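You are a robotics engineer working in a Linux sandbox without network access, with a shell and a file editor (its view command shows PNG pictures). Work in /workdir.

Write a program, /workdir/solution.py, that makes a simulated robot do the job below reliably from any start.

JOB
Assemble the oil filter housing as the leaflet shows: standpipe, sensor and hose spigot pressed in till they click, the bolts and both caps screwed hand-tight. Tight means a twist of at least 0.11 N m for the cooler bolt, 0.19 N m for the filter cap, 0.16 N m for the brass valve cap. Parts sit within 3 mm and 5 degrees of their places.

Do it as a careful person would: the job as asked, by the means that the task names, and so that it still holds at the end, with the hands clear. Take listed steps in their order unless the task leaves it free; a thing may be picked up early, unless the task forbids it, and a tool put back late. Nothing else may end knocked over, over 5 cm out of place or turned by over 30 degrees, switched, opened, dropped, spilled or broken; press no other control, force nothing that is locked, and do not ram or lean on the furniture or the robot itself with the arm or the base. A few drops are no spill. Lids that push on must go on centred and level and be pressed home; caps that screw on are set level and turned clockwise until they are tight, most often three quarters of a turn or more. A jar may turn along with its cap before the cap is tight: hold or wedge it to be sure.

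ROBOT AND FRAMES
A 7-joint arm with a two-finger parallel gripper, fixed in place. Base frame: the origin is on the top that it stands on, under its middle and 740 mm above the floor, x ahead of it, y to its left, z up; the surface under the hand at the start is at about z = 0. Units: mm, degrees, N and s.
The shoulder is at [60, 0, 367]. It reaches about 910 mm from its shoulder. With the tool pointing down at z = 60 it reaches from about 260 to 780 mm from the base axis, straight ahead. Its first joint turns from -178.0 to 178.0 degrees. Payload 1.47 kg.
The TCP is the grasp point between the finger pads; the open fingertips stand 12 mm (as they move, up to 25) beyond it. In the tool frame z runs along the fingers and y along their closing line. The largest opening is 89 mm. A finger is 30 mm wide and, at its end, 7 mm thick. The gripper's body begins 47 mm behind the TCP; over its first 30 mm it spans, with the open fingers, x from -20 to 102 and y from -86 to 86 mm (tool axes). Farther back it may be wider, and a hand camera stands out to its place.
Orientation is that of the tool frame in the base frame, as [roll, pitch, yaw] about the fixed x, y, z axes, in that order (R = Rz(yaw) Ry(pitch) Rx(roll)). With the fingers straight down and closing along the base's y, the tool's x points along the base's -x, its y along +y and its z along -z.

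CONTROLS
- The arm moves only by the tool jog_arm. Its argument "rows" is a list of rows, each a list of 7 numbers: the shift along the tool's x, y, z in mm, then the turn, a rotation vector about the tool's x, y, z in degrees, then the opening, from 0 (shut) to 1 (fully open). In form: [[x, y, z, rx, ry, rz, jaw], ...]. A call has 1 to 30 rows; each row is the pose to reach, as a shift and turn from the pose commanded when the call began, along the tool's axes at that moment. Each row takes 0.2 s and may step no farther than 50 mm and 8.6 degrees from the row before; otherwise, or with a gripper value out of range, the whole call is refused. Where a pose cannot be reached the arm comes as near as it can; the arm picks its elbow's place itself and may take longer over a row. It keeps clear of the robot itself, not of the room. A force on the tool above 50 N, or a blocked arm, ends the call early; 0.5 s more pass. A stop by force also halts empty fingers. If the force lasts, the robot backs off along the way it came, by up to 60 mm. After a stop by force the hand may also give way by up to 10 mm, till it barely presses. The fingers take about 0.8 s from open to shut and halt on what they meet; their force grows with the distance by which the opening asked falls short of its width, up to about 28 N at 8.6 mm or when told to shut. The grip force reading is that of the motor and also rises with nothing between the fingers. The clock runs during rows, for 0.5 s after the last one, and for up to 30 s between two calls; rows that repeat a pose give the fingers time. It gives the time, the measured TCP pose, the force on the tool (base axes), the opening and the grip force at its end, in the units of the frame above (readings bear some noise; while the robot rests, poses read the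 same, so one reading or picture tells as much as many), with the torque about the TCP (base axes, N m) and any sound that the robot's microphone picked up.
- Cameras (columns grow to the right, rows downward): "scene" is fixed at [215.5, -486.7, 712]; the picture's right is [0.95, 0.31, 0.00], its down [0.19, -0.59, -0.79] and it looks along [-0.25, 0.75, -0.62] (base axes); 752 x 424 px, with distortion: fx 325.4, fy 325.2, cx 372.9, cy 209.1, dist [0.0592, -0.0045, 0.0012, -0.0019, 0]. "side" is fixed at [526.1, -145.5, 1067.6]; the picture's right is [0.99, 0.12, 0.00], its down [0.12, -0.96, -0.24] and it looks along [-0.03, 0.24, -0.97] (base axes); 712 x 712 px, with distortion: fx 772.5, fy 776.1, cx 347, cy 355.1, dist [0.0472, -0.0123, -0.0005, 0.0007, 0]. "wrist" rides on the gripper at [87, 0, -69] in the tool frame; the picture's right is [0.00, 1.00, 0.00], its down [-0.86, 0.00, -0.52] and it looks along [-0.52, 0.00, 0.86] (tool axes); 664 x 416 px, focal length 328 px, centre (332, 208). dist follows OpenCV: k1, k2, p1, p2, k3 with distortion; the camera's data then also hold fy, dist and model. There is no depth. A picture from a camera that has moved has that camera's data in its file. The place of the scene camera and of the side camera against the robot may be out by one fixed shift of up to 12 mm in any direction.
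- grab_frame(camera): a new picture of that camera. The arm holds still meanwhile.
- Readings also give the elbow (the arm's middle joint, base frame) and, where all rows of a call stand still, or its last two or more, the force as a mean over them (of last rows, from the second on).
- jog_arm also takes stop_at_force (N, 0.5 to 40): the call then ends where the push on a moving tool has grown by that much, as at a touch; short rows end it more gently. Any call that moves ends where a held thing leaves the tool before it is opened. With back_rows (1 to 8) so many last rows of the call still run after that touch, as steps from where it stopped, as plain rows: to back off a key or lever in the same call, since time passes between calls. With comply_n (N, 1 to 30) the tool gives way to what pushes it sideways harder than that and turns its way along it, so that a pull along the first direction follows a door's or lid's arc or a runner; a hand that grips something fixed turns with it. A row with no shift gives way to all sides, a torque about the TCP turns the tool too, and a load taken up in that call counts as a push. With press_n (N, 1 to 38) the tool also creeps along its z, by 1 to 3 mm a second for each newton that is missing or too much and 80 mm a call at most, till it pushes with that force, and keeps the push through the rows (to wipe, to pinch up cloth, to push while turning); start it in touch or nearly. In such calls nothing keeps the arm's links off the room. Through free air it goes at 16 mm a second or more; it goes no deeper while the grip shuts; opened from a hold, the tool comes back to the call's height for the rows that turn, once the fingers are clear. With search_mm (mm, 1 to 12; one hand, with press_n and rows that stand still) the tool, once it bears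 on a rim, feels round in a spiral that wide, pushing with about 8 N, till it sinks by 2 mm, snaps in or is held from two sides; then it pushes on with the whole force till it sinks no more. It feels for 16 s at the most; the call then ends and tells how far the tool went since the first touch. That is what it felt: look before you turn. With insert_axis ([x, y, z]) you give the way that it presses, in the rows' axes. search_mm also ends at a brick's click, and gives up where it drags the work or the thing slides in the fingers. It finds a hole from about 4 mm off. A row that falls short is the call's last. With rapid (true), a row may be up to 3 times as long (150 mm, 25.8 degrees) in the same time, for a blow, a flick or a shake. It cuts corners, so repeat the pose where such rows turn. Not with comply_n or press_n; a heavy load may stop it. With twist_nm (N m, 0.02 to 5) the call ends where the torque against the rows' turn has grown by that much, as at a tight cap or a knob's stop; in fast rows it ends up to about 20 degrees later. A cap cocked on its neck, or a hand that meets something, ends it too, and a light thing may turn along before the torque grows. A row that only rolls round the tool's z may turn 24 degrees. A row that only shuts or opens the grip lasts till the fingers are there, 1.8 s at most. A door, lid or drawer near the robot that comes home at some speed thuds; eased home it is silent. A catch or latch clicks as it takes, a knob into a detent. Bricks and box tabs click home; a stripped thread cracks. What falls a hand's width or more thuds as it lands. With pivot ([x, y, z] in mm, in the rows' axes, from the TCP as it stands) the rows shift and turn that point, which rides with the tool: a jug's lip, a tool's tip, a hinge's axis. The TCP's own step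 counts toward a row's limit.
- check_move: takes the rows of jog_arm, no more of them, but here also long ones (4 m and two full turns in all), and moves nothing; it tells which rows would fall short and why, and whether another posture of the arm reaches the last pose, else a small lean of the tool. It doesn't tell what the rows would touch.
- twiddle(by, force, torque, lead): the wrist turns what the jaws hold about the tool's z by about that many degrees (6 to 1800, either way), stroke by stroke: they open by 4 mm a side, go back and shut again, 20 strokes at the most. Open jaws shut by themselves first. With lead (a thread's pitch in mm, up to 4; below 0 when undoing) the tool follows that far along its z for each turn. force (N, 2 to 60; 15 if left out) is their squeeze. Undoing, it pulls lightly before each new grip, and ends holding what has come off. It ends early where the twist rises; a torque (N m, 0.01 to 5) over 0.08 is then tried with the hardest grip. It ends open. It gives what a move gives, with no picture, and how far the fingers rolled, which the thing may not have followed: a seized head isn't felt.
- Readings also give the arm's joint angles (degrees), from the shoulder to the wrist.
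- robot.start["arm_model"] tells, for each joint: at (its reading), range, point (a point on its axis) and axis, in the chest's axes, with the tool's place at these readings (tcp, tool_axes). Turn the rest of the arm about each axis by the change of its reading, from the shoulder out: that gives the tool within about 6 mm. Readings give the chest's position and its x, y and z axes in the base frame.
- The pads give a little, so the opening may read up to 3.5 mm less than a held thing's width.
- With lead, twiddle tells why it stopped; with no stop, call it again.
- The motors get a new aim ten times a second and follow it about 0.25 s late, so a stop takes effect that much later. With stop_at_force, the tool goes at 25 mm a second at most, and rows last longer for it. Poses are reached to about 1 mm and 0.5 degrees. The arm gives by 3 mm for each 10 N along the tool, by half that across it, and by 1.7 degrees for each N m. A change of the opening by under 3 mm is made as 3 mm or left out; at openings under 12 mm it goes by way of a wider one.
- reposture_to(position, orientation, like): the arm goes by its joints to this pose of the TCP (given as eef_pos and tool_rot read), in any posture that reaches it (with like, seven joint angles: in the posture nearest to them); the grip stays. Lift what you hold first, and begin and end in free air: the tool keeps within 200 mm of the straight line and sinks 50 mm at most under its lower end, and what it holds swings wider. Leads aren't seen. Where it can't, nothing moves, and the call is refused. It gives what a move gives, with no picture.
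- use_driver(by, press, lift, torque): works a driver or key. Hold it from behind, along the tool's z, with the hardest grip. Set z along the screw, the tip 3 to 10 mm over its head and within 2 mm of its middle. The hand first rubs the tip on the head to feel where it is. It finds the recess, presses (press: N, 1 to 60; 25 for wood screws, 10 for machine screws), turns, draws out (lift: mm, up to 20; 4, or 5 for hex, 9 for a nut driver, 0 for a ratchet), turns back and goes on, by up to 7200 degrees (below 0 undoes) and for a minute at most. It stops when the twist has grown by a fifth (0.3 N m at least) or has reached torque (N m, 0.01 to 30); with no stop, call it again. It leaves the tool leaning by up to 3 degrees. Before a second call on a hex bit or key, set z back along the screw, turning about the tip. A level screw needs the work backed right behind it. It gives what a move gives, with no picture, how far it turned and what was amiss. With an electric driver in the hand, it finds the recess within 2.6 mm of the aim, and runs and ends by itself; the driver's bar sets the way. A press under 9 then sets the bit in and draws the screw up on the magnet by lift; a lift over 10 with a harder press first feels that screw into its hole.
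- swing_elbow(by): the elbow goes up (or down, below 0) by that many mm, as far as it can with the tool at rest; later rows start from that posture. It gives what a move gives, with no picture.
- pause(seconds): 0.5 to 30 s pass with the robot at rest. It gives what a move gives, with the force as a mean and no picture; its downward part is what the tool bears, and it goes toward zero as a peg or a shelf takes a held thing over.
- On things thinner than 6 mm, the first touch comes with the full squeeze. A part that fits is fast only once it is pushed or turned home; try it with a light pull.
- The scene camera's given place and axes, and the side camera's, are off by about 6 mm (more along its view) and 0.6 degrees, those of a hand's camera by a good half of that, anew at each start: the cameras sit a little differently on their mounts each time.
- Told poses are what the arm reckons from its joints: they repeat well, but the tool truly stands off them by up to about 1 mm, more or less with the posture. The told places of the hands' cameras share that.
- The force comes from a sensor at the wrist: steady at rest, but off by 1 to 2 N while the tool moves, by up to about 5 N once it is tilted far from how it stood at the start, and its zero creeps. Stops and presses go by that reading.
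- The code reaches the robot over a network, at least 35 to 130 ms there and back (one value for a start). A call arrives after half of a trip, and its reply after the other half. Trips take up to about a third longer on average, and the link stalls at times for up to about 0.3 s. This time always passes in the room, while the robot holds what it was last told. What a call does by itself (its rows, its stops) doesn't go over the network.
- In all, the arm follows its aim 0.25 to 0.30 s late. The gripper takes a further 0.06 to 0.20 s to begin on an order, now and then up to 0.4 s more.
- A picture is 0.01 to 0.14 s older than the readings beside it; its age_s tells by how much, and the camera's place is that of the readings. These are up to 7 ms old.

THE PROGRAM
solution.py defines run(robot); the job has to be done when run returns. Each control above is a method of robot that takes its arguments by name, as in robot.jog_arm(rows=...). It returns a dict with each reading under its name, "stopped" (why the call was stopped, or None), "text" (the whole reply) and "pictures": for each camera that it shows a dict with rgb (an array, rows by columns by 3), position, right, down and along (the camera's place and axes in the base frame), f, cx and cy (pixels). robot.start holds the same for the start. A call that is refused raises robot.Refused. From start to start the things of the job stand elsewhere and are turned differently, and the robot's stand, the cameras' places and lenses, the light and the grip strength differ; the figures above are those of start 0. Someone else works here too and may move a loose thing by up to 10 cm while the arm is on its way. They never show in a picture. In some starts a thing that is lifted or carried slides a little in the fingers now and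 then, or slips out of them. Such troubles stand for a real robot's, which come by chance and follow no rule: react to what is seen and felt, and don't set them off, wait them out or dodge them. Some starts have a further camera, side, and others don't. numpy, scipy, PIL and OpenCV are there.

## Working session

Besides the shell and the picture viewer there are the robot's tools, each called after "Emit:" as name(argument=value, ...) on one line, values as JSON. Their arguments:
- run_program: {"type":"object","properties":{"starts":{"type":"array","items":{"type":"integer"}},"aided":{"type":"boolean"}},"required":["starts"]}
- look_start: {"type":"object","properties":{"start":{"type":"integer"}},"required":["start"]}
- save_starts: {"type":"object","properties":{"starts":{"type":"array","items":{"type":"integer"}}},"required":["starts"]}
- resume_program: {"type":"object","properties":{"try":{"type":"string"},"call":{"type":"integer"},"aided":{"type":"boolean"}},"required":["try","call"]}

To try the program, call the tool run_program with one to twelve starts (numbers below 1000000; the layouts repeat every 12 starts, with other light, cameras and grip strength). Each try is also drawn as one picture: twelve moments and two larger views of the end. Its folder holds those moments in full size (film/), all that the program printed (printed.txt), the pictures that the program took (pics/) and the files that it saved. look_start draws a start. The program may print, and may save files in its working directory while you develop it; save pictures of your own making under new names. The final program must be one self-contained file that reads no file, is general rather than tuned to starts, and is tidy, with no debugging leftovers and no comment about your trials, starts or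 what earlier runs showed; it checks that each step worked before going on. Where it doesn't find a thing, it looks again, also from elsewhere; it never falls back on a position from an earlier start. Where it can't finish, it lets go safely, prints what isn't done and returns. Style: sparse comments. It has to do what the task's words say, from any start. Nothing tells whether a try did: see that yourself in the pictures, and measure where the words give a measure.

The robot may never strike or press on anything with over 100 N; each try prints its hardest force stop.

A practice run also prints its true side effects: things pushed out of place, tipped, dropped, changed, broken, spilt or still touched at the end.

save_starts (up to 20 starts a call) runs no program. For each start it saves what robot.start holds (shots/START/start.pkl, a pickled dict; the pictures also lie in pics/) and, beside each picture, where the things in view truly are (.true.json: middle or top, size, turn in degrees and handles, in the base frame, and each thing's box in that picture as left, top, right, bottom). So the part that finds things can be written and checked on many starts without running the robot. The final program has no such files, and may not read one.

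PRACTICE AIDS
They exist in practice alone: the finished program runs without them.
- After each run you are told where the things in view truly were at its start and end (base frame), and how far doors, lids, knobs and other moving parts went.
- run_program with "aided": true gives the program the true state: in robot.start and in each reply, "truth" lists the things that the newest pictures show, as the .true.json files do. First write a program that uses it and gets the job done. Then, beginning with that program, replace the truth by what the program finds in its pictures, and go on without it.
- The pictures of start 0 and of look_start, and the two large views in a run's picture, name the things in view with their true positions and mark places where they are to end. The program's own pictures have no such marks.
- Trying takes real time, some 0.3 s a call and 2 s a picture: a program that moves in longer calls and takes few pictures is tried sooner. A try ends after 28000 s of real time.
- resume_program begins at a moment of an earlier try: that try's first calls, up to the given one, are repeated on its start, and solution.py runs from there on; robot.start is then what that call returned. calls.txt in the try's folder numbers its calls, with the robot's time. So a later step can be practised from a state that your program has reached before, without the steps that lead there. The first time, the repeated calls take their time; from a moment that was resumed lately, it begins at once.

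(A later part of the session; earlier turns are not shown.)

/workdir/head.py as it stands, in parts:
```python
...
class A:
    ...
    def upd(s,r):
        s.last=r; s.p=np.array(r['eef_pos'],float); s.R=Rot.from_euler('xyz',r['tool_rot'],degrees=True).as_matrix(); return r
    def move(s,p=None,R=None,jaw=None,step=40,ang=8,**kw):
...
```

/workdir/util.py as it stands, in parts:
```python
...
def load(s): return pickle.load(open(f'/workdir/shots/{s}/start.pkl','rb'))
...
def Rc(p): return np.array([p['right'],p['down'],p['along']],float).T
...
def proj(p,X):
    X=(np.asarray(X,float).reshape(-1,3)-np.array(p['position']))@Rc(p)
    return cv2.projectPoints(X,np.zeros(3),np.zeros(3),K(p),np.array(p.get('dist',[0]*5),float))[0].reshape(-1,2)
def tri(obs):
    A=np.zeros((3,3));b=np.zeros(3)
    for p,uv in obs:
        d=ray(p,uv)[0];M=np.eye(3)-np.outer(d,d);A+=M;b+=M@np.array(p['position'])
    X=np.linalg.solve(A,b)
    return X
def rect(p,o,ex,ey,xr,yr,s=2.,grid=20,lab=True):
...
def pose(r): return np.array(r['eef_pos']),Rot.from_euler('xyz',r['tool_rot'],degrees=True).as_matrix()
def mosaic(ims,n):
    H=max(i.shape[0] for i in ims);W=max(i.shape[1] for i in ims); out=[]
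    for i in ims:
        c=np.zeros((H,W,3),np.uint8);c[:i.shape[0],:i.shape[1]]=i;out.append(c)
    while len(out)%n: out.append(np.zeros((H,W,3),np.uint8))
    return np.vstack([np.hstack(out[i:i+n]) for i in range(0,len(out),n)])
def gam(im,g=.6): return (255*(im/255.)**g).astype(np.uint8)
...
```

View /workdir/v/a.png

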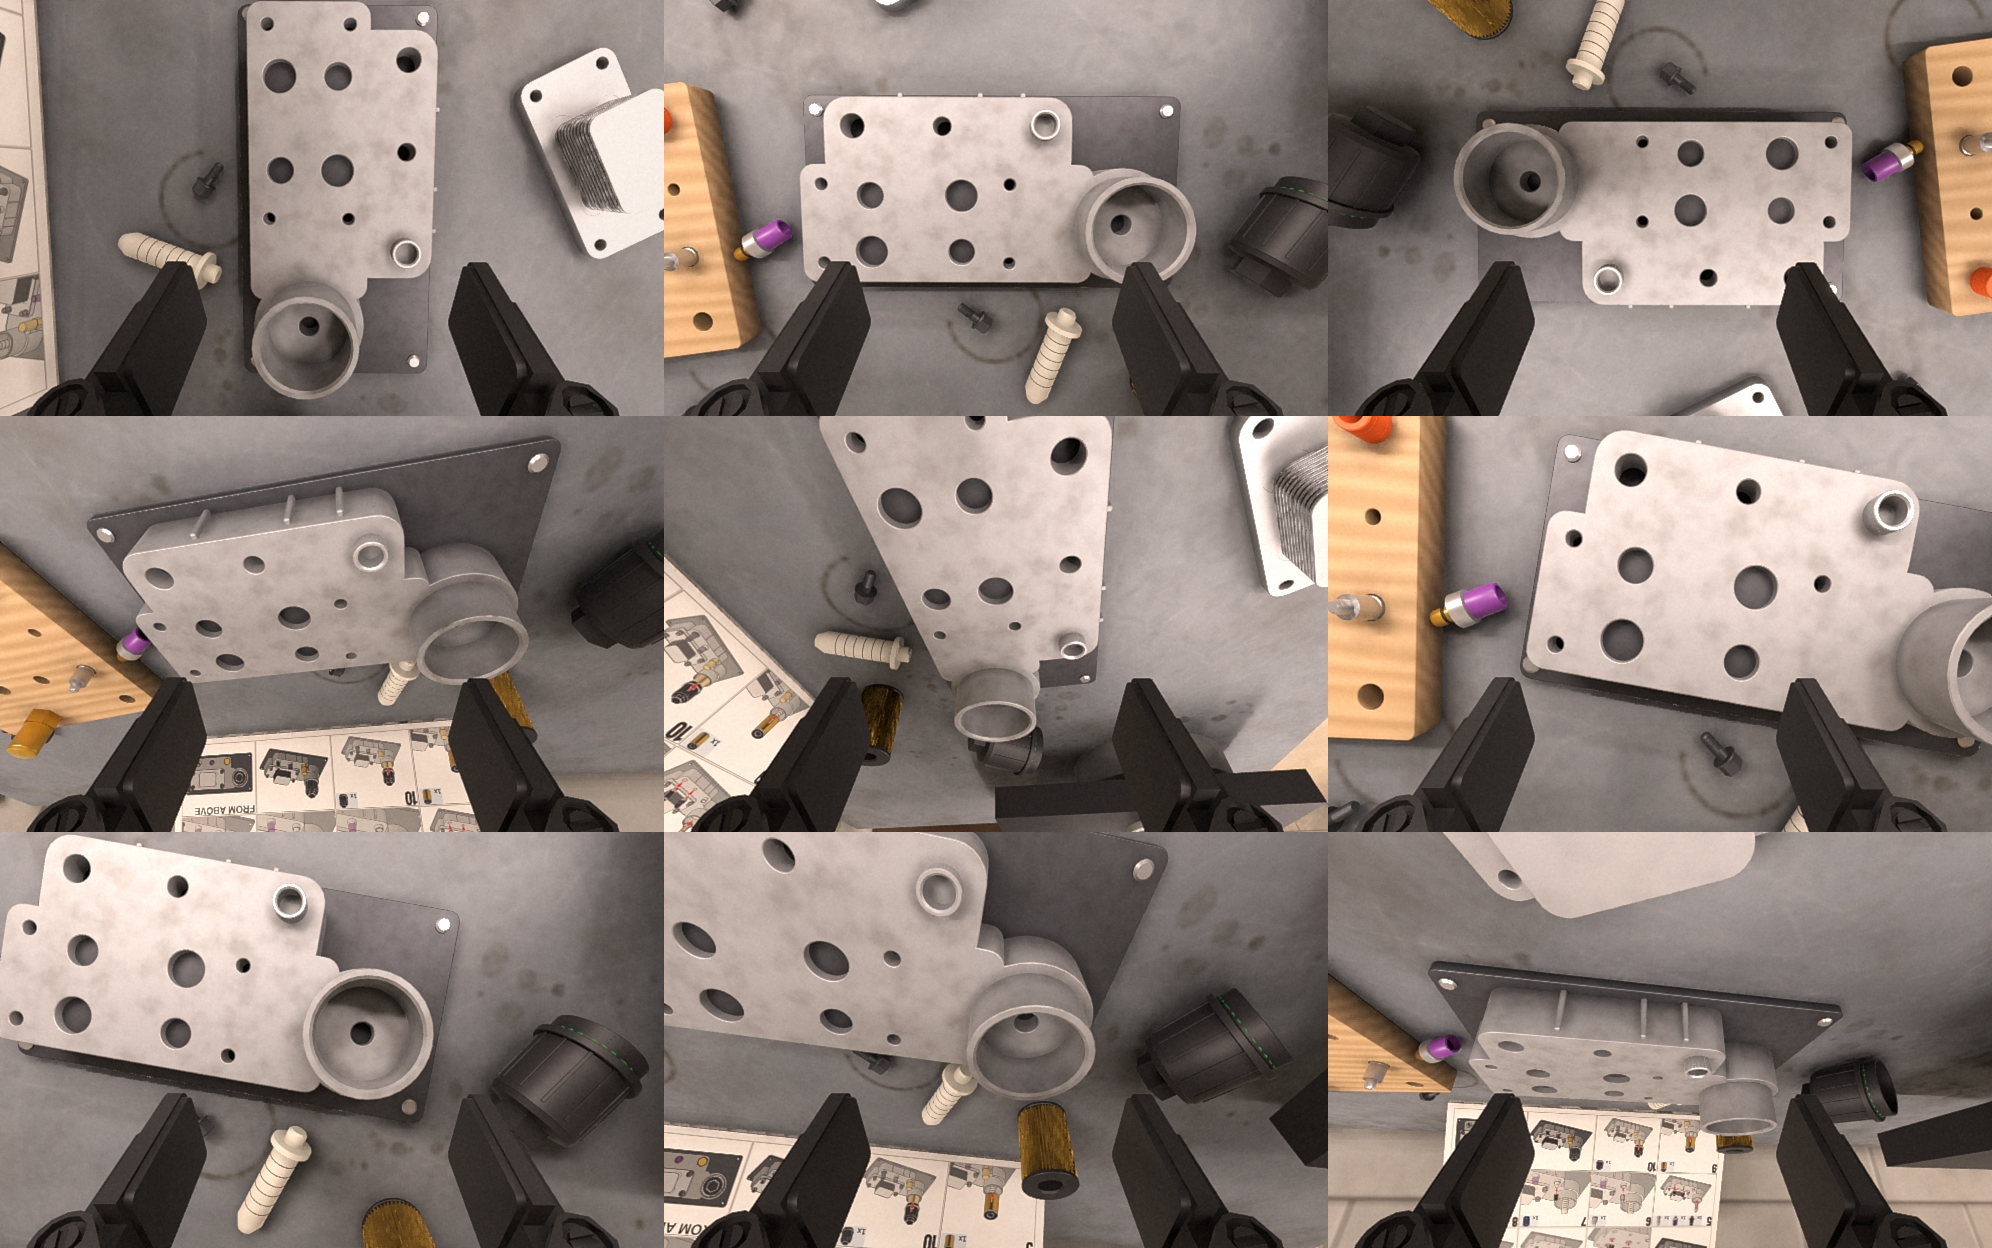

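View /workdir/v/b.png

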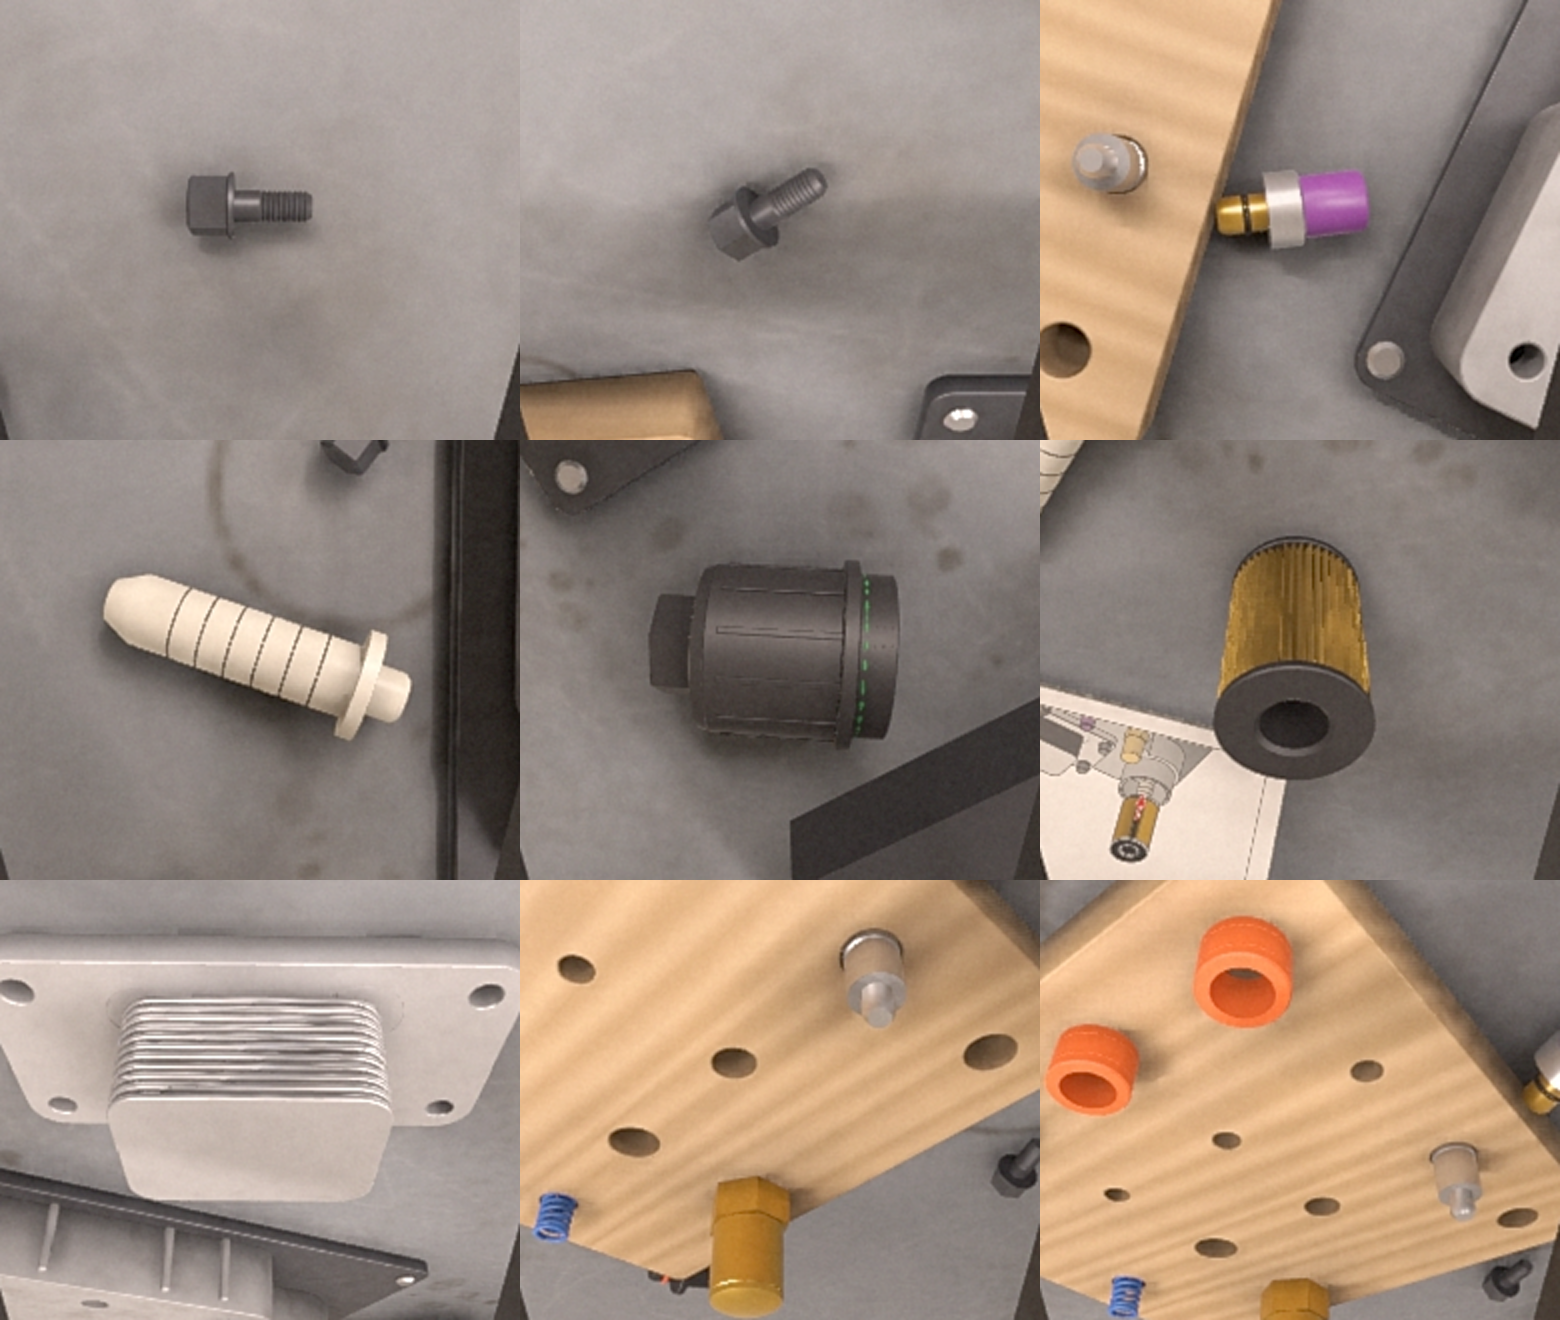

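```bash
cd /workdir; cat > meas.py <<'E'
from util import *
from scipy.optimize import least_squares
from scipy.ndimage import map_coordinates, gaussian_filter
L={t:(r,p) for t,r,p in pickle.load(open('runs/004_start0/log.pkl','rb'))}
V=['H0','H1','H2','H3','H4','H5','H6','H7']
names=['spig','sens','boss','bFR','gFR','oFL','bFL','bBR','oBR','gBL','bBL','pipe','rim']
obs={'H1':[(188,125),(278,126),(381,124),(157,184),(206,194),(297,195),(346,184),(160,262),(208,251),(297,251),(345,263),(457,223),(476,228)],
'H2':[None,(380,277),(280,280),(501,222),(453,210),(362,210),(314,221),(503,142),(454,153),(362,153),(314,141),(202,181),(183,180)],
'H0':[(409,60),(406,152),(405,253),(350,24),(338,76),(337,170),(348,218),(267,24),(280,76),(280,170),(269,218),(309,325),(306,347)],
'H3':[(160,162),(254,148),(371,140),(160,210),(209,212),(294,200),(341,188),(195,257),(230,246),(307,237),(351,239),None,(471,232)],
'H4':[(404,40),(406,148),(409,230),None,(310,79),(331,175),(351,209),(191,26),(236,92),(273,183),(276,219),None,(331,304)],
'H5':[(302,53),(420,75),(564,94),(246,122),(307,149),(427,170),(494,167),(227,228),(294,224),(413,245),None,None,None],
'H6':[(77,36),(177,54),(290,69),(29,95),(82,118),(186,137),(243,133),(16,186),(72,182),(176,200),(228,223),(361,201),(368,201)],
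'H7':[None,(115,23),(275,60),None,(30,108),(163,128),(228,126),None,(57,172),(171,189),(220,193),(361,189),(367,216)]}
def cam(p,c):
    q=dict(p); R=Rc(p); q['position']=np.array(p['position'])+R@c[:3]; R=R@Rot.from_rotvec(c[3:6],degrees=True).as_matrix()
    q['right'],q['down'],q['along']=R.T; q['f']=p['f']*(1+c[6]/100); return q
X=np.array([tri([(L[v][1],obs[v][i]) for v in V if obs[v][i]]) for i in range(13)])
def res(x):
    P=x[7:].reshape(-1,3); out=[]
    for v in V:
        uv=proj(cam(L[v][1],x[:7]),P)
        out+=[uv[i]-obs[v][i] for i in range(13) if obs[v][i]]
    return np.r_[np.ravel(out),x[:7]*.01]
s=least_squares(res,np.r_[np.zeros(7),X.ravel()],loss='soft_l1'); print(s.x[:7],np.std(s.fun))
X=s.x[7:].reshape(-1,3); c=s.x[:7]
rad=np.array([8.3,6.3,7.5,4.4,9.2,11.2,4.4,4.4,11.2,9.2,4.4,6.8,29.5])
th=np.linspace(0,2*np.pi,40,endpoint=False); U=np.c_[np.cos(th),np.sin(th),0*th]
G={v:gaussian_filter(np.log(L[v][1]['rgb'].mean(2)+10.),.6) for v in V}
dv=np.zeros((len(V),3))
for it,w in enumerate((2.5,2,1.5,1.2)):
    E=[]
    for k,v in enumerate(V):
        p=cam(L[v][1],c)
        for i in range(13):
            if not obs[v][i]: continue
            a=proj(p,X[i]+dv[k]+rad[i]*U); t=np.roll(a,-1,0)-np.roll(a,1,0); n=np.c_[t[:,1],-t[:,0]]; n/=np.linalg.norm(n,axis=1)[:,None]
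            n*=np.sign(((a-a.mean(0))*n).sum(1))[:,None]
            ss=np.arange(-w-.5,w+.6,.1); S=a[:,None]+ss[None,:,None]*n[:,None]
            I=map_coordinates(np.exp(G[v]),[S[...,1],S[...,0]],order=3,mode='nearest'); g=I[:,10:]-I[:,:-10]; j=g.argmax(1); ok=(j>0)&(j<g.shape[1]-1)&(g.max(1)>8)
            e=a+ss[5:-5][j][:,None]*n
            E.append((k,i,ok,e[ok],n[ok]))
    def res(x):
        P=x[7:46].reshape(-1,3); r=x[46:59]; d=x[59:].reshape(-1,3); out=[]; C=[cam(L[v][1],x[:7]) for v in V]
        for k,i,ok,e,n in E:
            if ok.any(): out.append(((proj(C[k],P[i]+d[k]+r[i]*U[ok])-e)*n).sum(1))
        return np.r_[np.concatenate(out),d.ravel()*1.,x[:7]*.01]
    s=least_squares(res,np.r_[c,X.ravel(),rad,dv.ravel()],loss='soft_l1',f_scale=.3,max_nfev=15)
    c=s.x[:7];X=s.x[7:46].reshape(-1,3);rad=s.x[46:59];dv=s.x[59:].reshape(-1,3); print(c,np.std(s.fun))
print(dv)
o=X[[3,6,7,10]].mean(0); ex=X[3]+X[7]-X[6]-X[10]; a=np.arctan2(ex[1],ex[0]); print(o,np.degrees(a))
Rz=Rot.from_euler('z',a).as_matrix()
for n,x,r in zip(names,X,rad): print(n,(x-[o[0],o[1],0])@Rz,round(r,2))
pickle.dump((c,o,a),open('v/cal0.pkl','wb'))
E
python3 meas.py
```

```text
[ 2.18  2.27 -1.25 -0.17 -0.07 -0.14  0.63] 1.2690883184034452
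[ 1.98  2.81 -1.16 -0.02 -0.   -0.13  0.36] 0.36670654168330324
[ 2.    2.68 -0.92 -0.06 -0.01 -0.1   0.21] 0.32323694072208703
[ 2.01  2.63 -0.79 -0.08 -0.01 -0.08  0.13] 0.29744910106509326
[ 2.04  2.58 -0.76 -0.09 -0.02 -0.08  0.14] 0.2690487538653918
[[ 0.02 -0.31  0.21]
 [ 0.17  0.05  0.03]
 [-0.2  -0.06  0.09]
 [ 0.26  0.1  -0.59]
 [ 0.03 -0.1  -0.22]
 [-0.09  0.42  0.31]
 [-0.31 -0.23  0.1 ]
 [ 0.07  0.2  -0.17]]
[455.17 183.78  43.55] -0.24961329956246983
spig [ 42.94 -67.95  43.68] 8.48
sens [-18.97 -67.98  43.66] 6.44
boss [-88.95 -68.2   52.95] 7.82
bFR [ 65.96 -27.98  43.62] 4.42
gFR [ 31.96 -20.    43.55] 9.44
oFL [-31.97 -20.03  43.53] 11.4
bFL [-65.96 -28.05  43.6 ] 4.37
bBR [65.95 27.98 43.55] 4.38
oBR [32.   19.98 43.5 ] 11.37
gBL [-31.98  19.92  43.54] 9.33
bBL [-65.95  28.05  43.44] 4.31
pipe [-144.97    0.03   43.4 ] 7.38
rim [-144.52   -0.4    74.53] 29.2
```

```bash
cd /workdir; cat >> util.py <<'E'
def cam(p,c):
    q=dict(p); R=Rc(p); q['position']=np.array(p['position'])+R@c[:3]; R=R@Rot.from_rotvec(c[3:6],degrees=True).as_matrix()
    q['right'],q['down'],q['along']=R.T; return q
def dirv(a): return np.array([np.cos(np.radians(a)),np.sin(np.radians(a)),0])
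E
python3 -c "
from util import *
L={t:(r,p) for t,r,p in pickle.load(open('runs/004_start0/log.pkl','rb'))}
c,o,a=pickle.load(open('v/cal0.pkl','rb')); a=np.degrees(a)
C=lambda t:cam(L[t][1],c)
ims=[rect(C('H1'),o,dirv(a),dirv(a+90),(-220,110),(-115,70),2.5),rect(C('H1'),[o[0],o[1],7.5],dirv(a),dirv(a+90),(-220,110),(-115,70),2.5),rect(C('H2'),[o[0],o[1],7.5],dirv(a),dirv(a+90),(-220,110),(-115,70),2.5),rect(C('cooler'),[436,-46,9],dirv(27),dirv(117),(-165,165),(-90,95),2.5)]
cv2.imwrite('v/a.png',gam(mosaic(ims,2),.8))
def prof(t,ctr,yaw,tilt,r,s):
    ax=dirv(yaw-90)*np.sin(np.radians(tilt))+[0,0,np.cos(np.radians(tilt))]
    return rect(C(t),ctr,ax,dirv(yaw),r[0],r[1],s,grid=5 if s>6 else 10)
ims=[prof('bolt',[603,10,9],128,90,((-22,22),(-15,15)),12),prof('sensor',[588,204,11],115,96,((-27,27),(-18,18)),10),prof('pipe',[353,300,13],-15,95,((-48,48),(-25,25)),5.6),prof('capb',[179,198,31],58,94,((-50,50),(-38,38)),5.4),
 rect(C('rackb'),[635,213,0],dirv(140),[0,0,1],(-25,25),(15,55),9,5),rect(C('rackb'),[734,280,0],dirv(120),[0,0,1],(-35,35),(15,80),6.2,5)]
cv2.imwrite('v/b.png',gam(mosaic(ims,3),.8))
"
```

```text
(no output)
```

View /workdir/v/a.png

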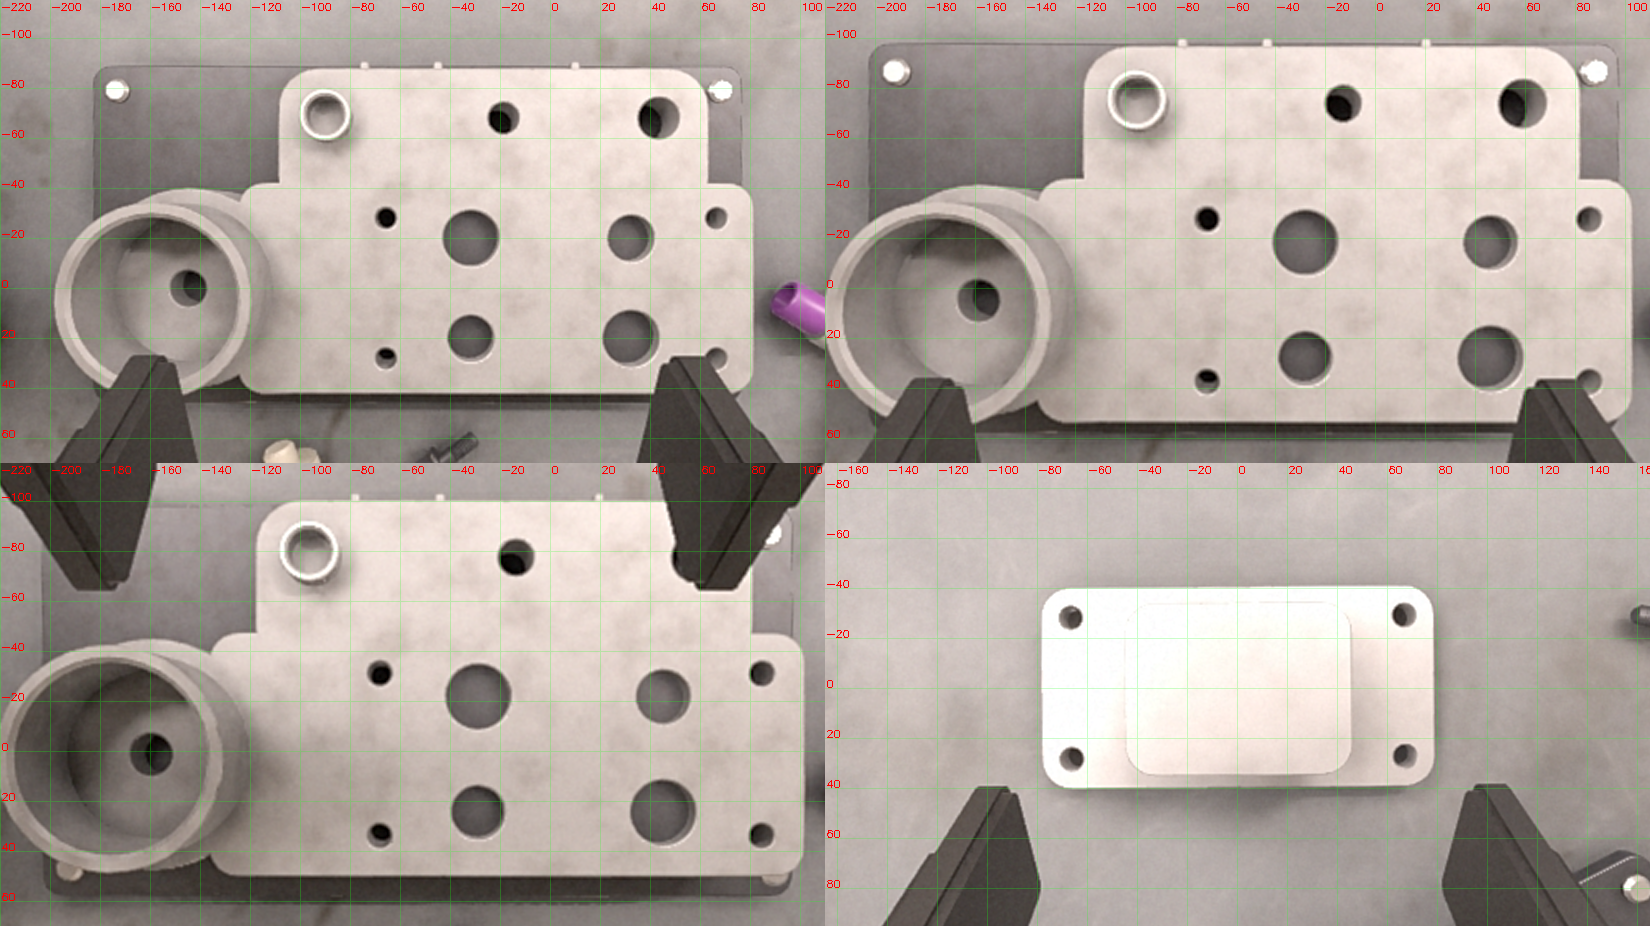

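View /workdir/v/b.png

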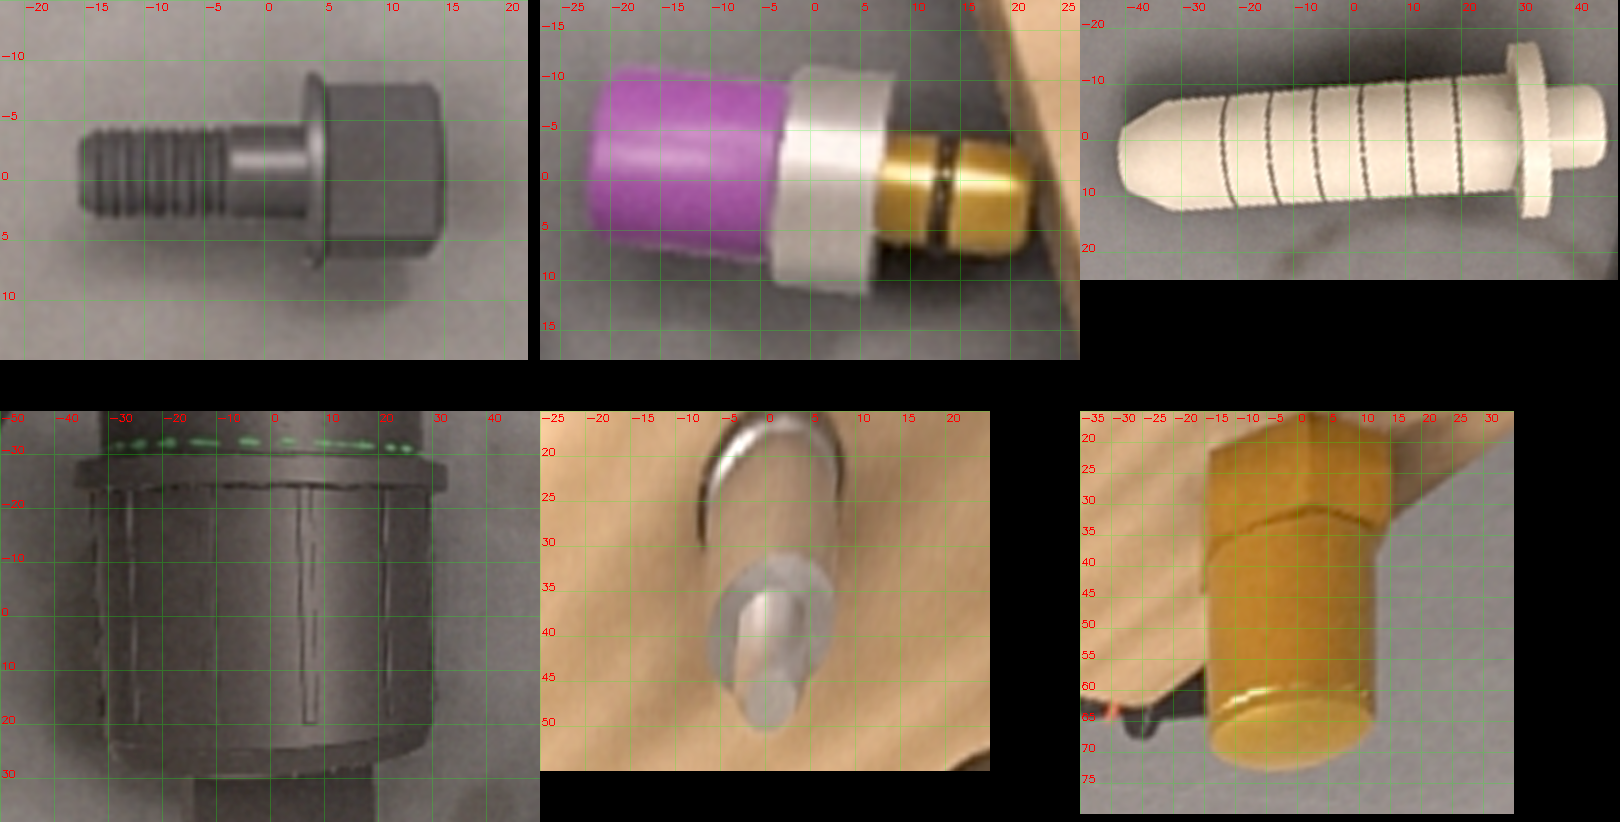

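Emit:
save_starts(starts=[12,13,14,15,16,17,18,19,20,21,22,23,24,25,26,32,34,1000,54321,777777])

```text
shots/12: start.pkl, pics/000_scene.true.json, pics/000_wrist.true.json, pics/000_side.true.json
shots/13: start.pkl, pics/000_scene.true.json, pics/000_wrist.true.json, pics/000_side.true.json
shots/14: start.pkl, pics/000_scene.true.json, pics/000_wrist.true.json, pics/000_side.true.json
shots/15: start.pkl, pics/000_scene.true.json, pics/000_wrist.true.json, pics/000_side.true.json
shots/16: start.pkl, pics/000_scene.true.json, pics/000_wrist.true.json, pics/000_side.true.json
shots/17: start.pkl, pics/000_scene.true.json, pics/000_wrist.true.json, pics/000_side.true.json
shots/18: start.pkl, pics/000_scene.true.json, pics/000_wrist.true.json, pics/000_side.true.json
shots/19: start.pkl, pics/000_scene.true.json, pics/000_wrist.true.json, pics/000_side.true.json
shots/20: start.pkl, pics/000_scene.true.json, pics/000_wrist.true.json, pics/000_side.true.json
shots/21: start.pkl, pics/000_scene.true.json, pics/000_wrist.true.json, pics/000_side.true.json
shots/22: start.pkl, pics/000_scene.true.json, pics/000_wrist.true.json, pics/000_side.true.json
shots/23: start.pkl, pics/000_scene.true.json, pics/000_wrist.true.json, pics/000_side.true.json
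shots/24: start.pkl, pics/000_scene.true.json, pics/000_wrist.true.json, pics/000_side.true.json
shots/25: start.pkl, pics/000_scene.true.json, pics/000_wrist.true.json, pics/000_side.true.json
shots/26: start.pkl, pics/000_scene.true.json, pics/000_wrist.true.json, pics/000_side.true.json
shots/32: start.pkl, pics/000_scene.true.json, pics/000_wrist.true.json, pics/000_side.true.json
shots/34: start.pkl, pics/000_scene.true.json, pics/000_wrist.true.json, pics/000_side.true.json
shots/1000: start.pkl, pics/000_scene.true.json, pics/000_wrist.true.json, pics/000_side.true.json
shots/54321: start.pkl, pics/000_scene.true.json, pics/000_wrist.true.json, pics/000_side.true.json
shots/777777: start.pkl, pics/000_scene.true.json, pics/000_wrist.true.json, pics/000_side.true.json
```

```bash
cd /workdir; cat >> util.py <<'E'
import glob,os
def truth(s):
    seen={}
    for f in sorted(glob.glob(f'/workdir/shots/{s}/pics/*.true.json')):
        for t in json.load(open(f))['things']: seen[(t['name'],tuple(t['centre']))]=t
    return [t for k,t in sorted(seen.items())]
def rackpose(s):
    T=truth(s); g=lambda n:np.array([t['centre'] for t in T if t['name']==n])[:,:2]
    d=(g('valve spring')-g('valve piston'))[0]; a=np.degrees(np.arctan2(d[1],d[0]))
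    return np.r_[g('valve piston')[0],0]-104*dirv(a+90),a
SHOTS=sorted(int(x) for x in os.listdir('/workdir/shots'))
E
python3 -c "
from util import *
for s in SHOTS:
    if s<12: continue
    a,b=truth(s),truth(s%12); d=load(s)
    print(s,s%12,len(a),len(b),max(np.abs(np.array(x['centre'])-y['centre']).max() for x,y in zip(a,b)),d['eef_pos'],d['chest position'][2],[(c,p['rgb'].shape[:2],[round(x) for x in p['position']]) for c,p in d['pictures'].items() if c!='wrist'],d['pictures']['wrist']['f'],d['pictures']['wrist']['rgb'].shape)
ims=[]
for s in (0,1,5,8,9,10):
    P=load(s)['pictures']
    ims.append(rect(P['side'],[0,0,120],[1,0,0],[0,1,0],(-250,250),(-200,330),.8,50))
for s in (0,1,5,8,9,10):
    P=load(s)['pictures']
    ims.append(rect(P['scene'],[0,0,120],[1,0,0],[0,1,0],(-250,250),(-200,330),.8,50))
cv2.imwrite('v/a.png',gam(mosaic(ims,4),.7))
"
```

```text
12 0 16 16 0.0 [338.8, 116.1, 272.7] 367.0 [('scene', (424, 752), [57, 490, 550]), ('side', (712, 712), [560, -39, 1093])] 327.9 (416, 664, 3)
13 1 16 16 54.0 [348.0, -363.8, 350.7] 367.1 [('scene', (424, 752), [403, 486, 712]), ('side', (712, 712), [-22, -513, 1051])] 327.9 (416, 664, 3)
14 2 16 16 0.0 [459.2, 272.6, 295.4] 366.8 [('scene', (424, 752), [398, 492, 548]), ('side', (712, 712), [-105, 395, 677])] 327.9 (416, 664, 3)
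15 3 16 16 0.0 [458.3, -67.2, 274.5] 367.0 [('scene', (424, 752), [60, 491, 551]), ('side', (712, 712), [566, -835, 776])] 327.9 (416, 664, 3)
16 4 16 16 0.0 [444.5, 36.4, 369.0] 366.8 [('scene', (424, 752), [218, 493, 707]), ('side', (712, 712), [375, -14, 1129])] 327.9 (416, 664, 3)
17 5 16 16 0.0 [352.1, 119.2, 347.0] 367.0 [('scene', (424, 752), [225, 496, 706]), ('side', (712, 712), [932, -157, 750])] 327.9 (416, 664, 3)
18 6 16 16 0.0 [393.5, 96.5, 364.7] 367.0 [('scene', (424, 752), [52, -488, 710]), ('side', (712, 712), [259, -450, 1089])] 327.9 (416, 664, 3)
19 7 16 16 0.0 [387.9, 126.7, 336.9] 367.2 [('scene', (424, 752), [395, 495, 707]), ('side', (712, 712), [1142, -250, 667])] 327.9 (416, 664, 3)
20 8 16 16 0.0 [-47.9, 367.0, 334.4] 367.0 [('scene', (424, 752), [214, 504, 547]), ('side', (712, 712), [799, 700, 672])] 327.9 (416, 664, 3)
21 9 16 16 0.0 [451.5, -102.4, 272.9] 367.0 [('scene', (424, 752), [400, 490, 549]), ('side', (712, 712), [567, -18, 1046])] 327.9 (416, 664, 3)
22 10 16 16 1.0 [446.7, 127.6, 285.1] 367.0 [('scene', (424, 752), [56, 490, 710]), ('side', (712, 712), [1004, -603, 871])] 327.9 (416, 664, 3)
23 11 16 16 0.0 [275.8, 277.7, 310.5] 367.1 [('scene', (424, 752), [393, 489, 550]), ('side', (712, 712), [1169, -265, 705])] 327.9 (416, 664, 3)
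24 0 16 16 0.0 [278.4, 371.2, 330.3] 367.2 [('scene', (424, 752), [227, -488, 712]), ('side', (712, 712), [664, -384, 1348])] 327.9 (416, 664, 3)
25 1 16 16 54.0 [465.0, -190.2, 307.9] 366.9 [('scene', (424, 752), [397, 484, 556]), ('side', (712, 712), [-116, -1244, 977])] 327.9 (416, 664, 3)
26 2 16 16 0.0 [417.7, 57.5, 330.0] 367.0 [('scene', (424, 752), [394, 488, 551]), ('side', (712, 712), [-256, 786, 845])] 327.9 (416, 664, 3)
32 8 16 16 0.0 [222.3, 357.8, 376.5] 366.9 [('scene', (424, 752), [55, 494, 547]), ('side', (712, 712), [792, 745, 644])] 327.9 (416, 664, 3)
34 10 16 16 1.0 [406.2, -10.4, 346.9] 367.1 [('scene', (424, 752), [394, 493, 708]), ('side', (712, 712), [872, -341, 647])] 327.9 (416, 664, 3)
1000 4 16 16 0.0 [440.1, -141.5, 316.4] 367.0 [('scene', (424, 752), [395, 493, 707]), ('side', (712, 712), [694, -22, 1115])] 327.9 (416, 664, 3)
54321 9 16 16 0.0 [437.5, -149.6, 300.9] 367.0 [('scene', (424, 752), [399, 492, 707]), ('side', (712, 712), [908, -222, 811])] 327.9 (416, 664, 3)
777777 9 16 16 1.0 [431.6, 133.6, 329.0] 367.0 [('scene', (424, 752), [404, 490, 549]), ('side', (712, 712), [907, -36, 880])] 327.9 (416, 664, 3)
```

View /workdir/v/a.png

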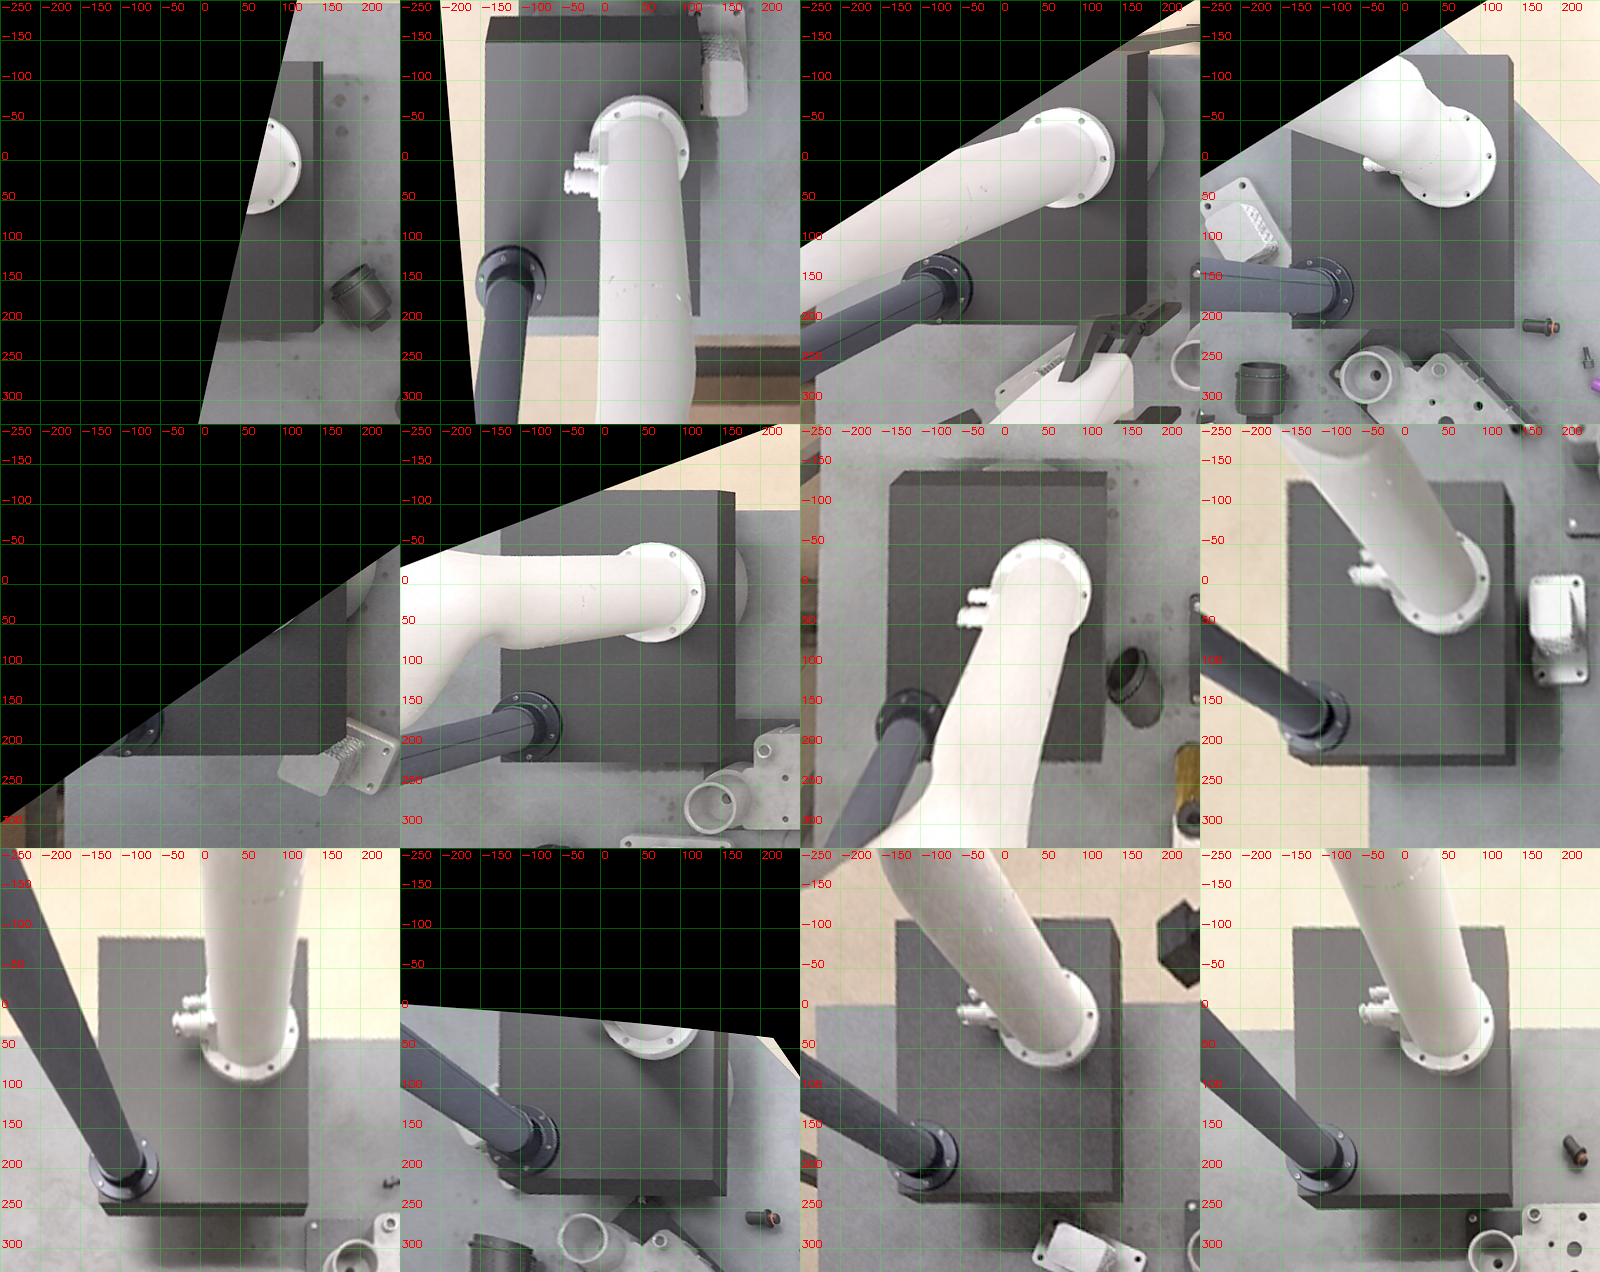

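```bash
cd /workdir
cat > kin0.py <<'E'
import numpy as np
PT=np.array([[60,0,367],[60,0,367],[60,0,660],[112.5,0,660],[190,0,317.5],[190,0,317.5],[266,0,220.5]])
AX=np.array([[0,0,1],[0,1,0],[0,0,1],[0,-1,0],[0,0,-1],[0,1,0],[0,0,-1.]])
TCP0=np.array([266,0,70.5]); TR0=np.diag([1.,-1,-1])
def links(q):
    q=np.radians(np.atleast_2d(q)); n=len(q); R=np.tile(np.eye(3),(n,1,1)); t=np.zeros((n,3)); Rs=[];ts=[]
    for i in range(7):
        a=AX[i]; Kx=np.cross(np.eye(3),a); P=R@PT[i]+t
        R=R@(np.eye(3)+np.sin(q[:,i])[:,None,None]*Kx+(1-np.cos(q[:,i]))[:,None,None]*(Kx@Kx)); t=P-R@PT[i]; Rs.append(R);ts.append(t)
    return np.stack(Rs,1),np.stack(ts,1)
def fk(q):
    R,t=links(q); return R[:,6]@TCP0+t[:,6],R[:,6]@TR0
E
python3 -c "
from util import *
from kin0 import *
for r in [load(s) for s in (0,1,4,8,54321)]+[l[1] for l in pickle.load(open('runs/004_start0/log.pkl','rb'))[9::4]]:
    p,R=fk(r['joint angles']); o,T=pose(r); print(p[0]-o,Rot.from_matrix(R[0]@T.T).as_rotvec(degrees=True))
"
cat head.py kin0.py - > solution.py <<'E'
def run(robot):
    a=A(robot); log=[]; rng=np.random.default_rng(0)
    a.move([400,100,450]); q=np.array(a.last['joint angles'])
    lo=np.array([-110,-50,-100,40,-170,-90,-170]);hi=np.array([10,80,100,170,170,150,170])
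    n=0
    while n<130:
        g=np.clip(q+rng.uniform(-50,50,7),lo,hi)
        path=q+np.linspace(0,1,8)[:,None]*(g-q); P,R=fk(path); Rl,tl=links(path); W=Rl[:,5]@PT[5]+tl[:,5]
        if P[1:,2].min()<200 or W[:,2].min()<230 or max(P[:,1].max(),W[:,1].max())>250 or np.hypot(P[:,0]-60,P[:,1]).min()<280 or P[-1,2]>700 or P[-1,0]<100: continue
        n+=1; t0=a.last['t']
        try:
            r=a.upd(robot.reposture_to(position=P[-1].tolist(),orientation=Rot.from_matrix(R[-1]).as_euler('xyz',degrees=True).tolist(),like=g.tolist()))
        except robot.Refused as e:
            print('refused',g.round(),str(e)[:200]); continue
        qn=np.array(r['joint angles']); d=np.abs(qn-g).max()
        if d>8 or r['stopped']: print('dev',q.round(),g.round(),qn.round(),r['stopped'],round(r['t']-t0,1))
        pics={c:robot.grab_frame(camera=c)['pictures'][c] for c in ('scene','side')} if n%2==0 else None
        r.pop('pictures'); log.append((q,g,qn,r['t']-t0,r,pics)); q=qn
    pickle.dump(log,open('log.pkl','wb'))
E
```

```text
[ 50.44  80.97 338.44] [ 33.76 -20.71  -0.06]
[-13.3   30.37 610.75] [-44.53 -58.25   2.02]
[  74.62 -255.65  356.18] [ 15.77 -42.21 -33.51]
[  0.83 -55.94 672.88] [73.51 33.26  2.72]
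[ 20.94  73.75 731.24] [-33.83 -77.31   8.8 ]
[ -90.83 -169.02  313.8 ] [  4.09 -31.47 -15.84]
[-365.9  -110.7  1092.87] [  59.96 -133.19    6.61]
[237.24  79.98 579.12] [ 22.26 -65.14  -0.16]
[209.16 -39.39 860.22] [ -21.87 -100.79    0.64]
[ 295.   -108.76  534.58] [-23.68 -63.31   0.16]
[ -88.37 -111.96 1087.65] [103.34 -81.45  -0.06]
[62.44 28.05 69.48] [ 3.65 -9.06  0.29]
```

Emit:
run_program(starts=[0])

```text
start 0: the simulator could not run this start; take another
```

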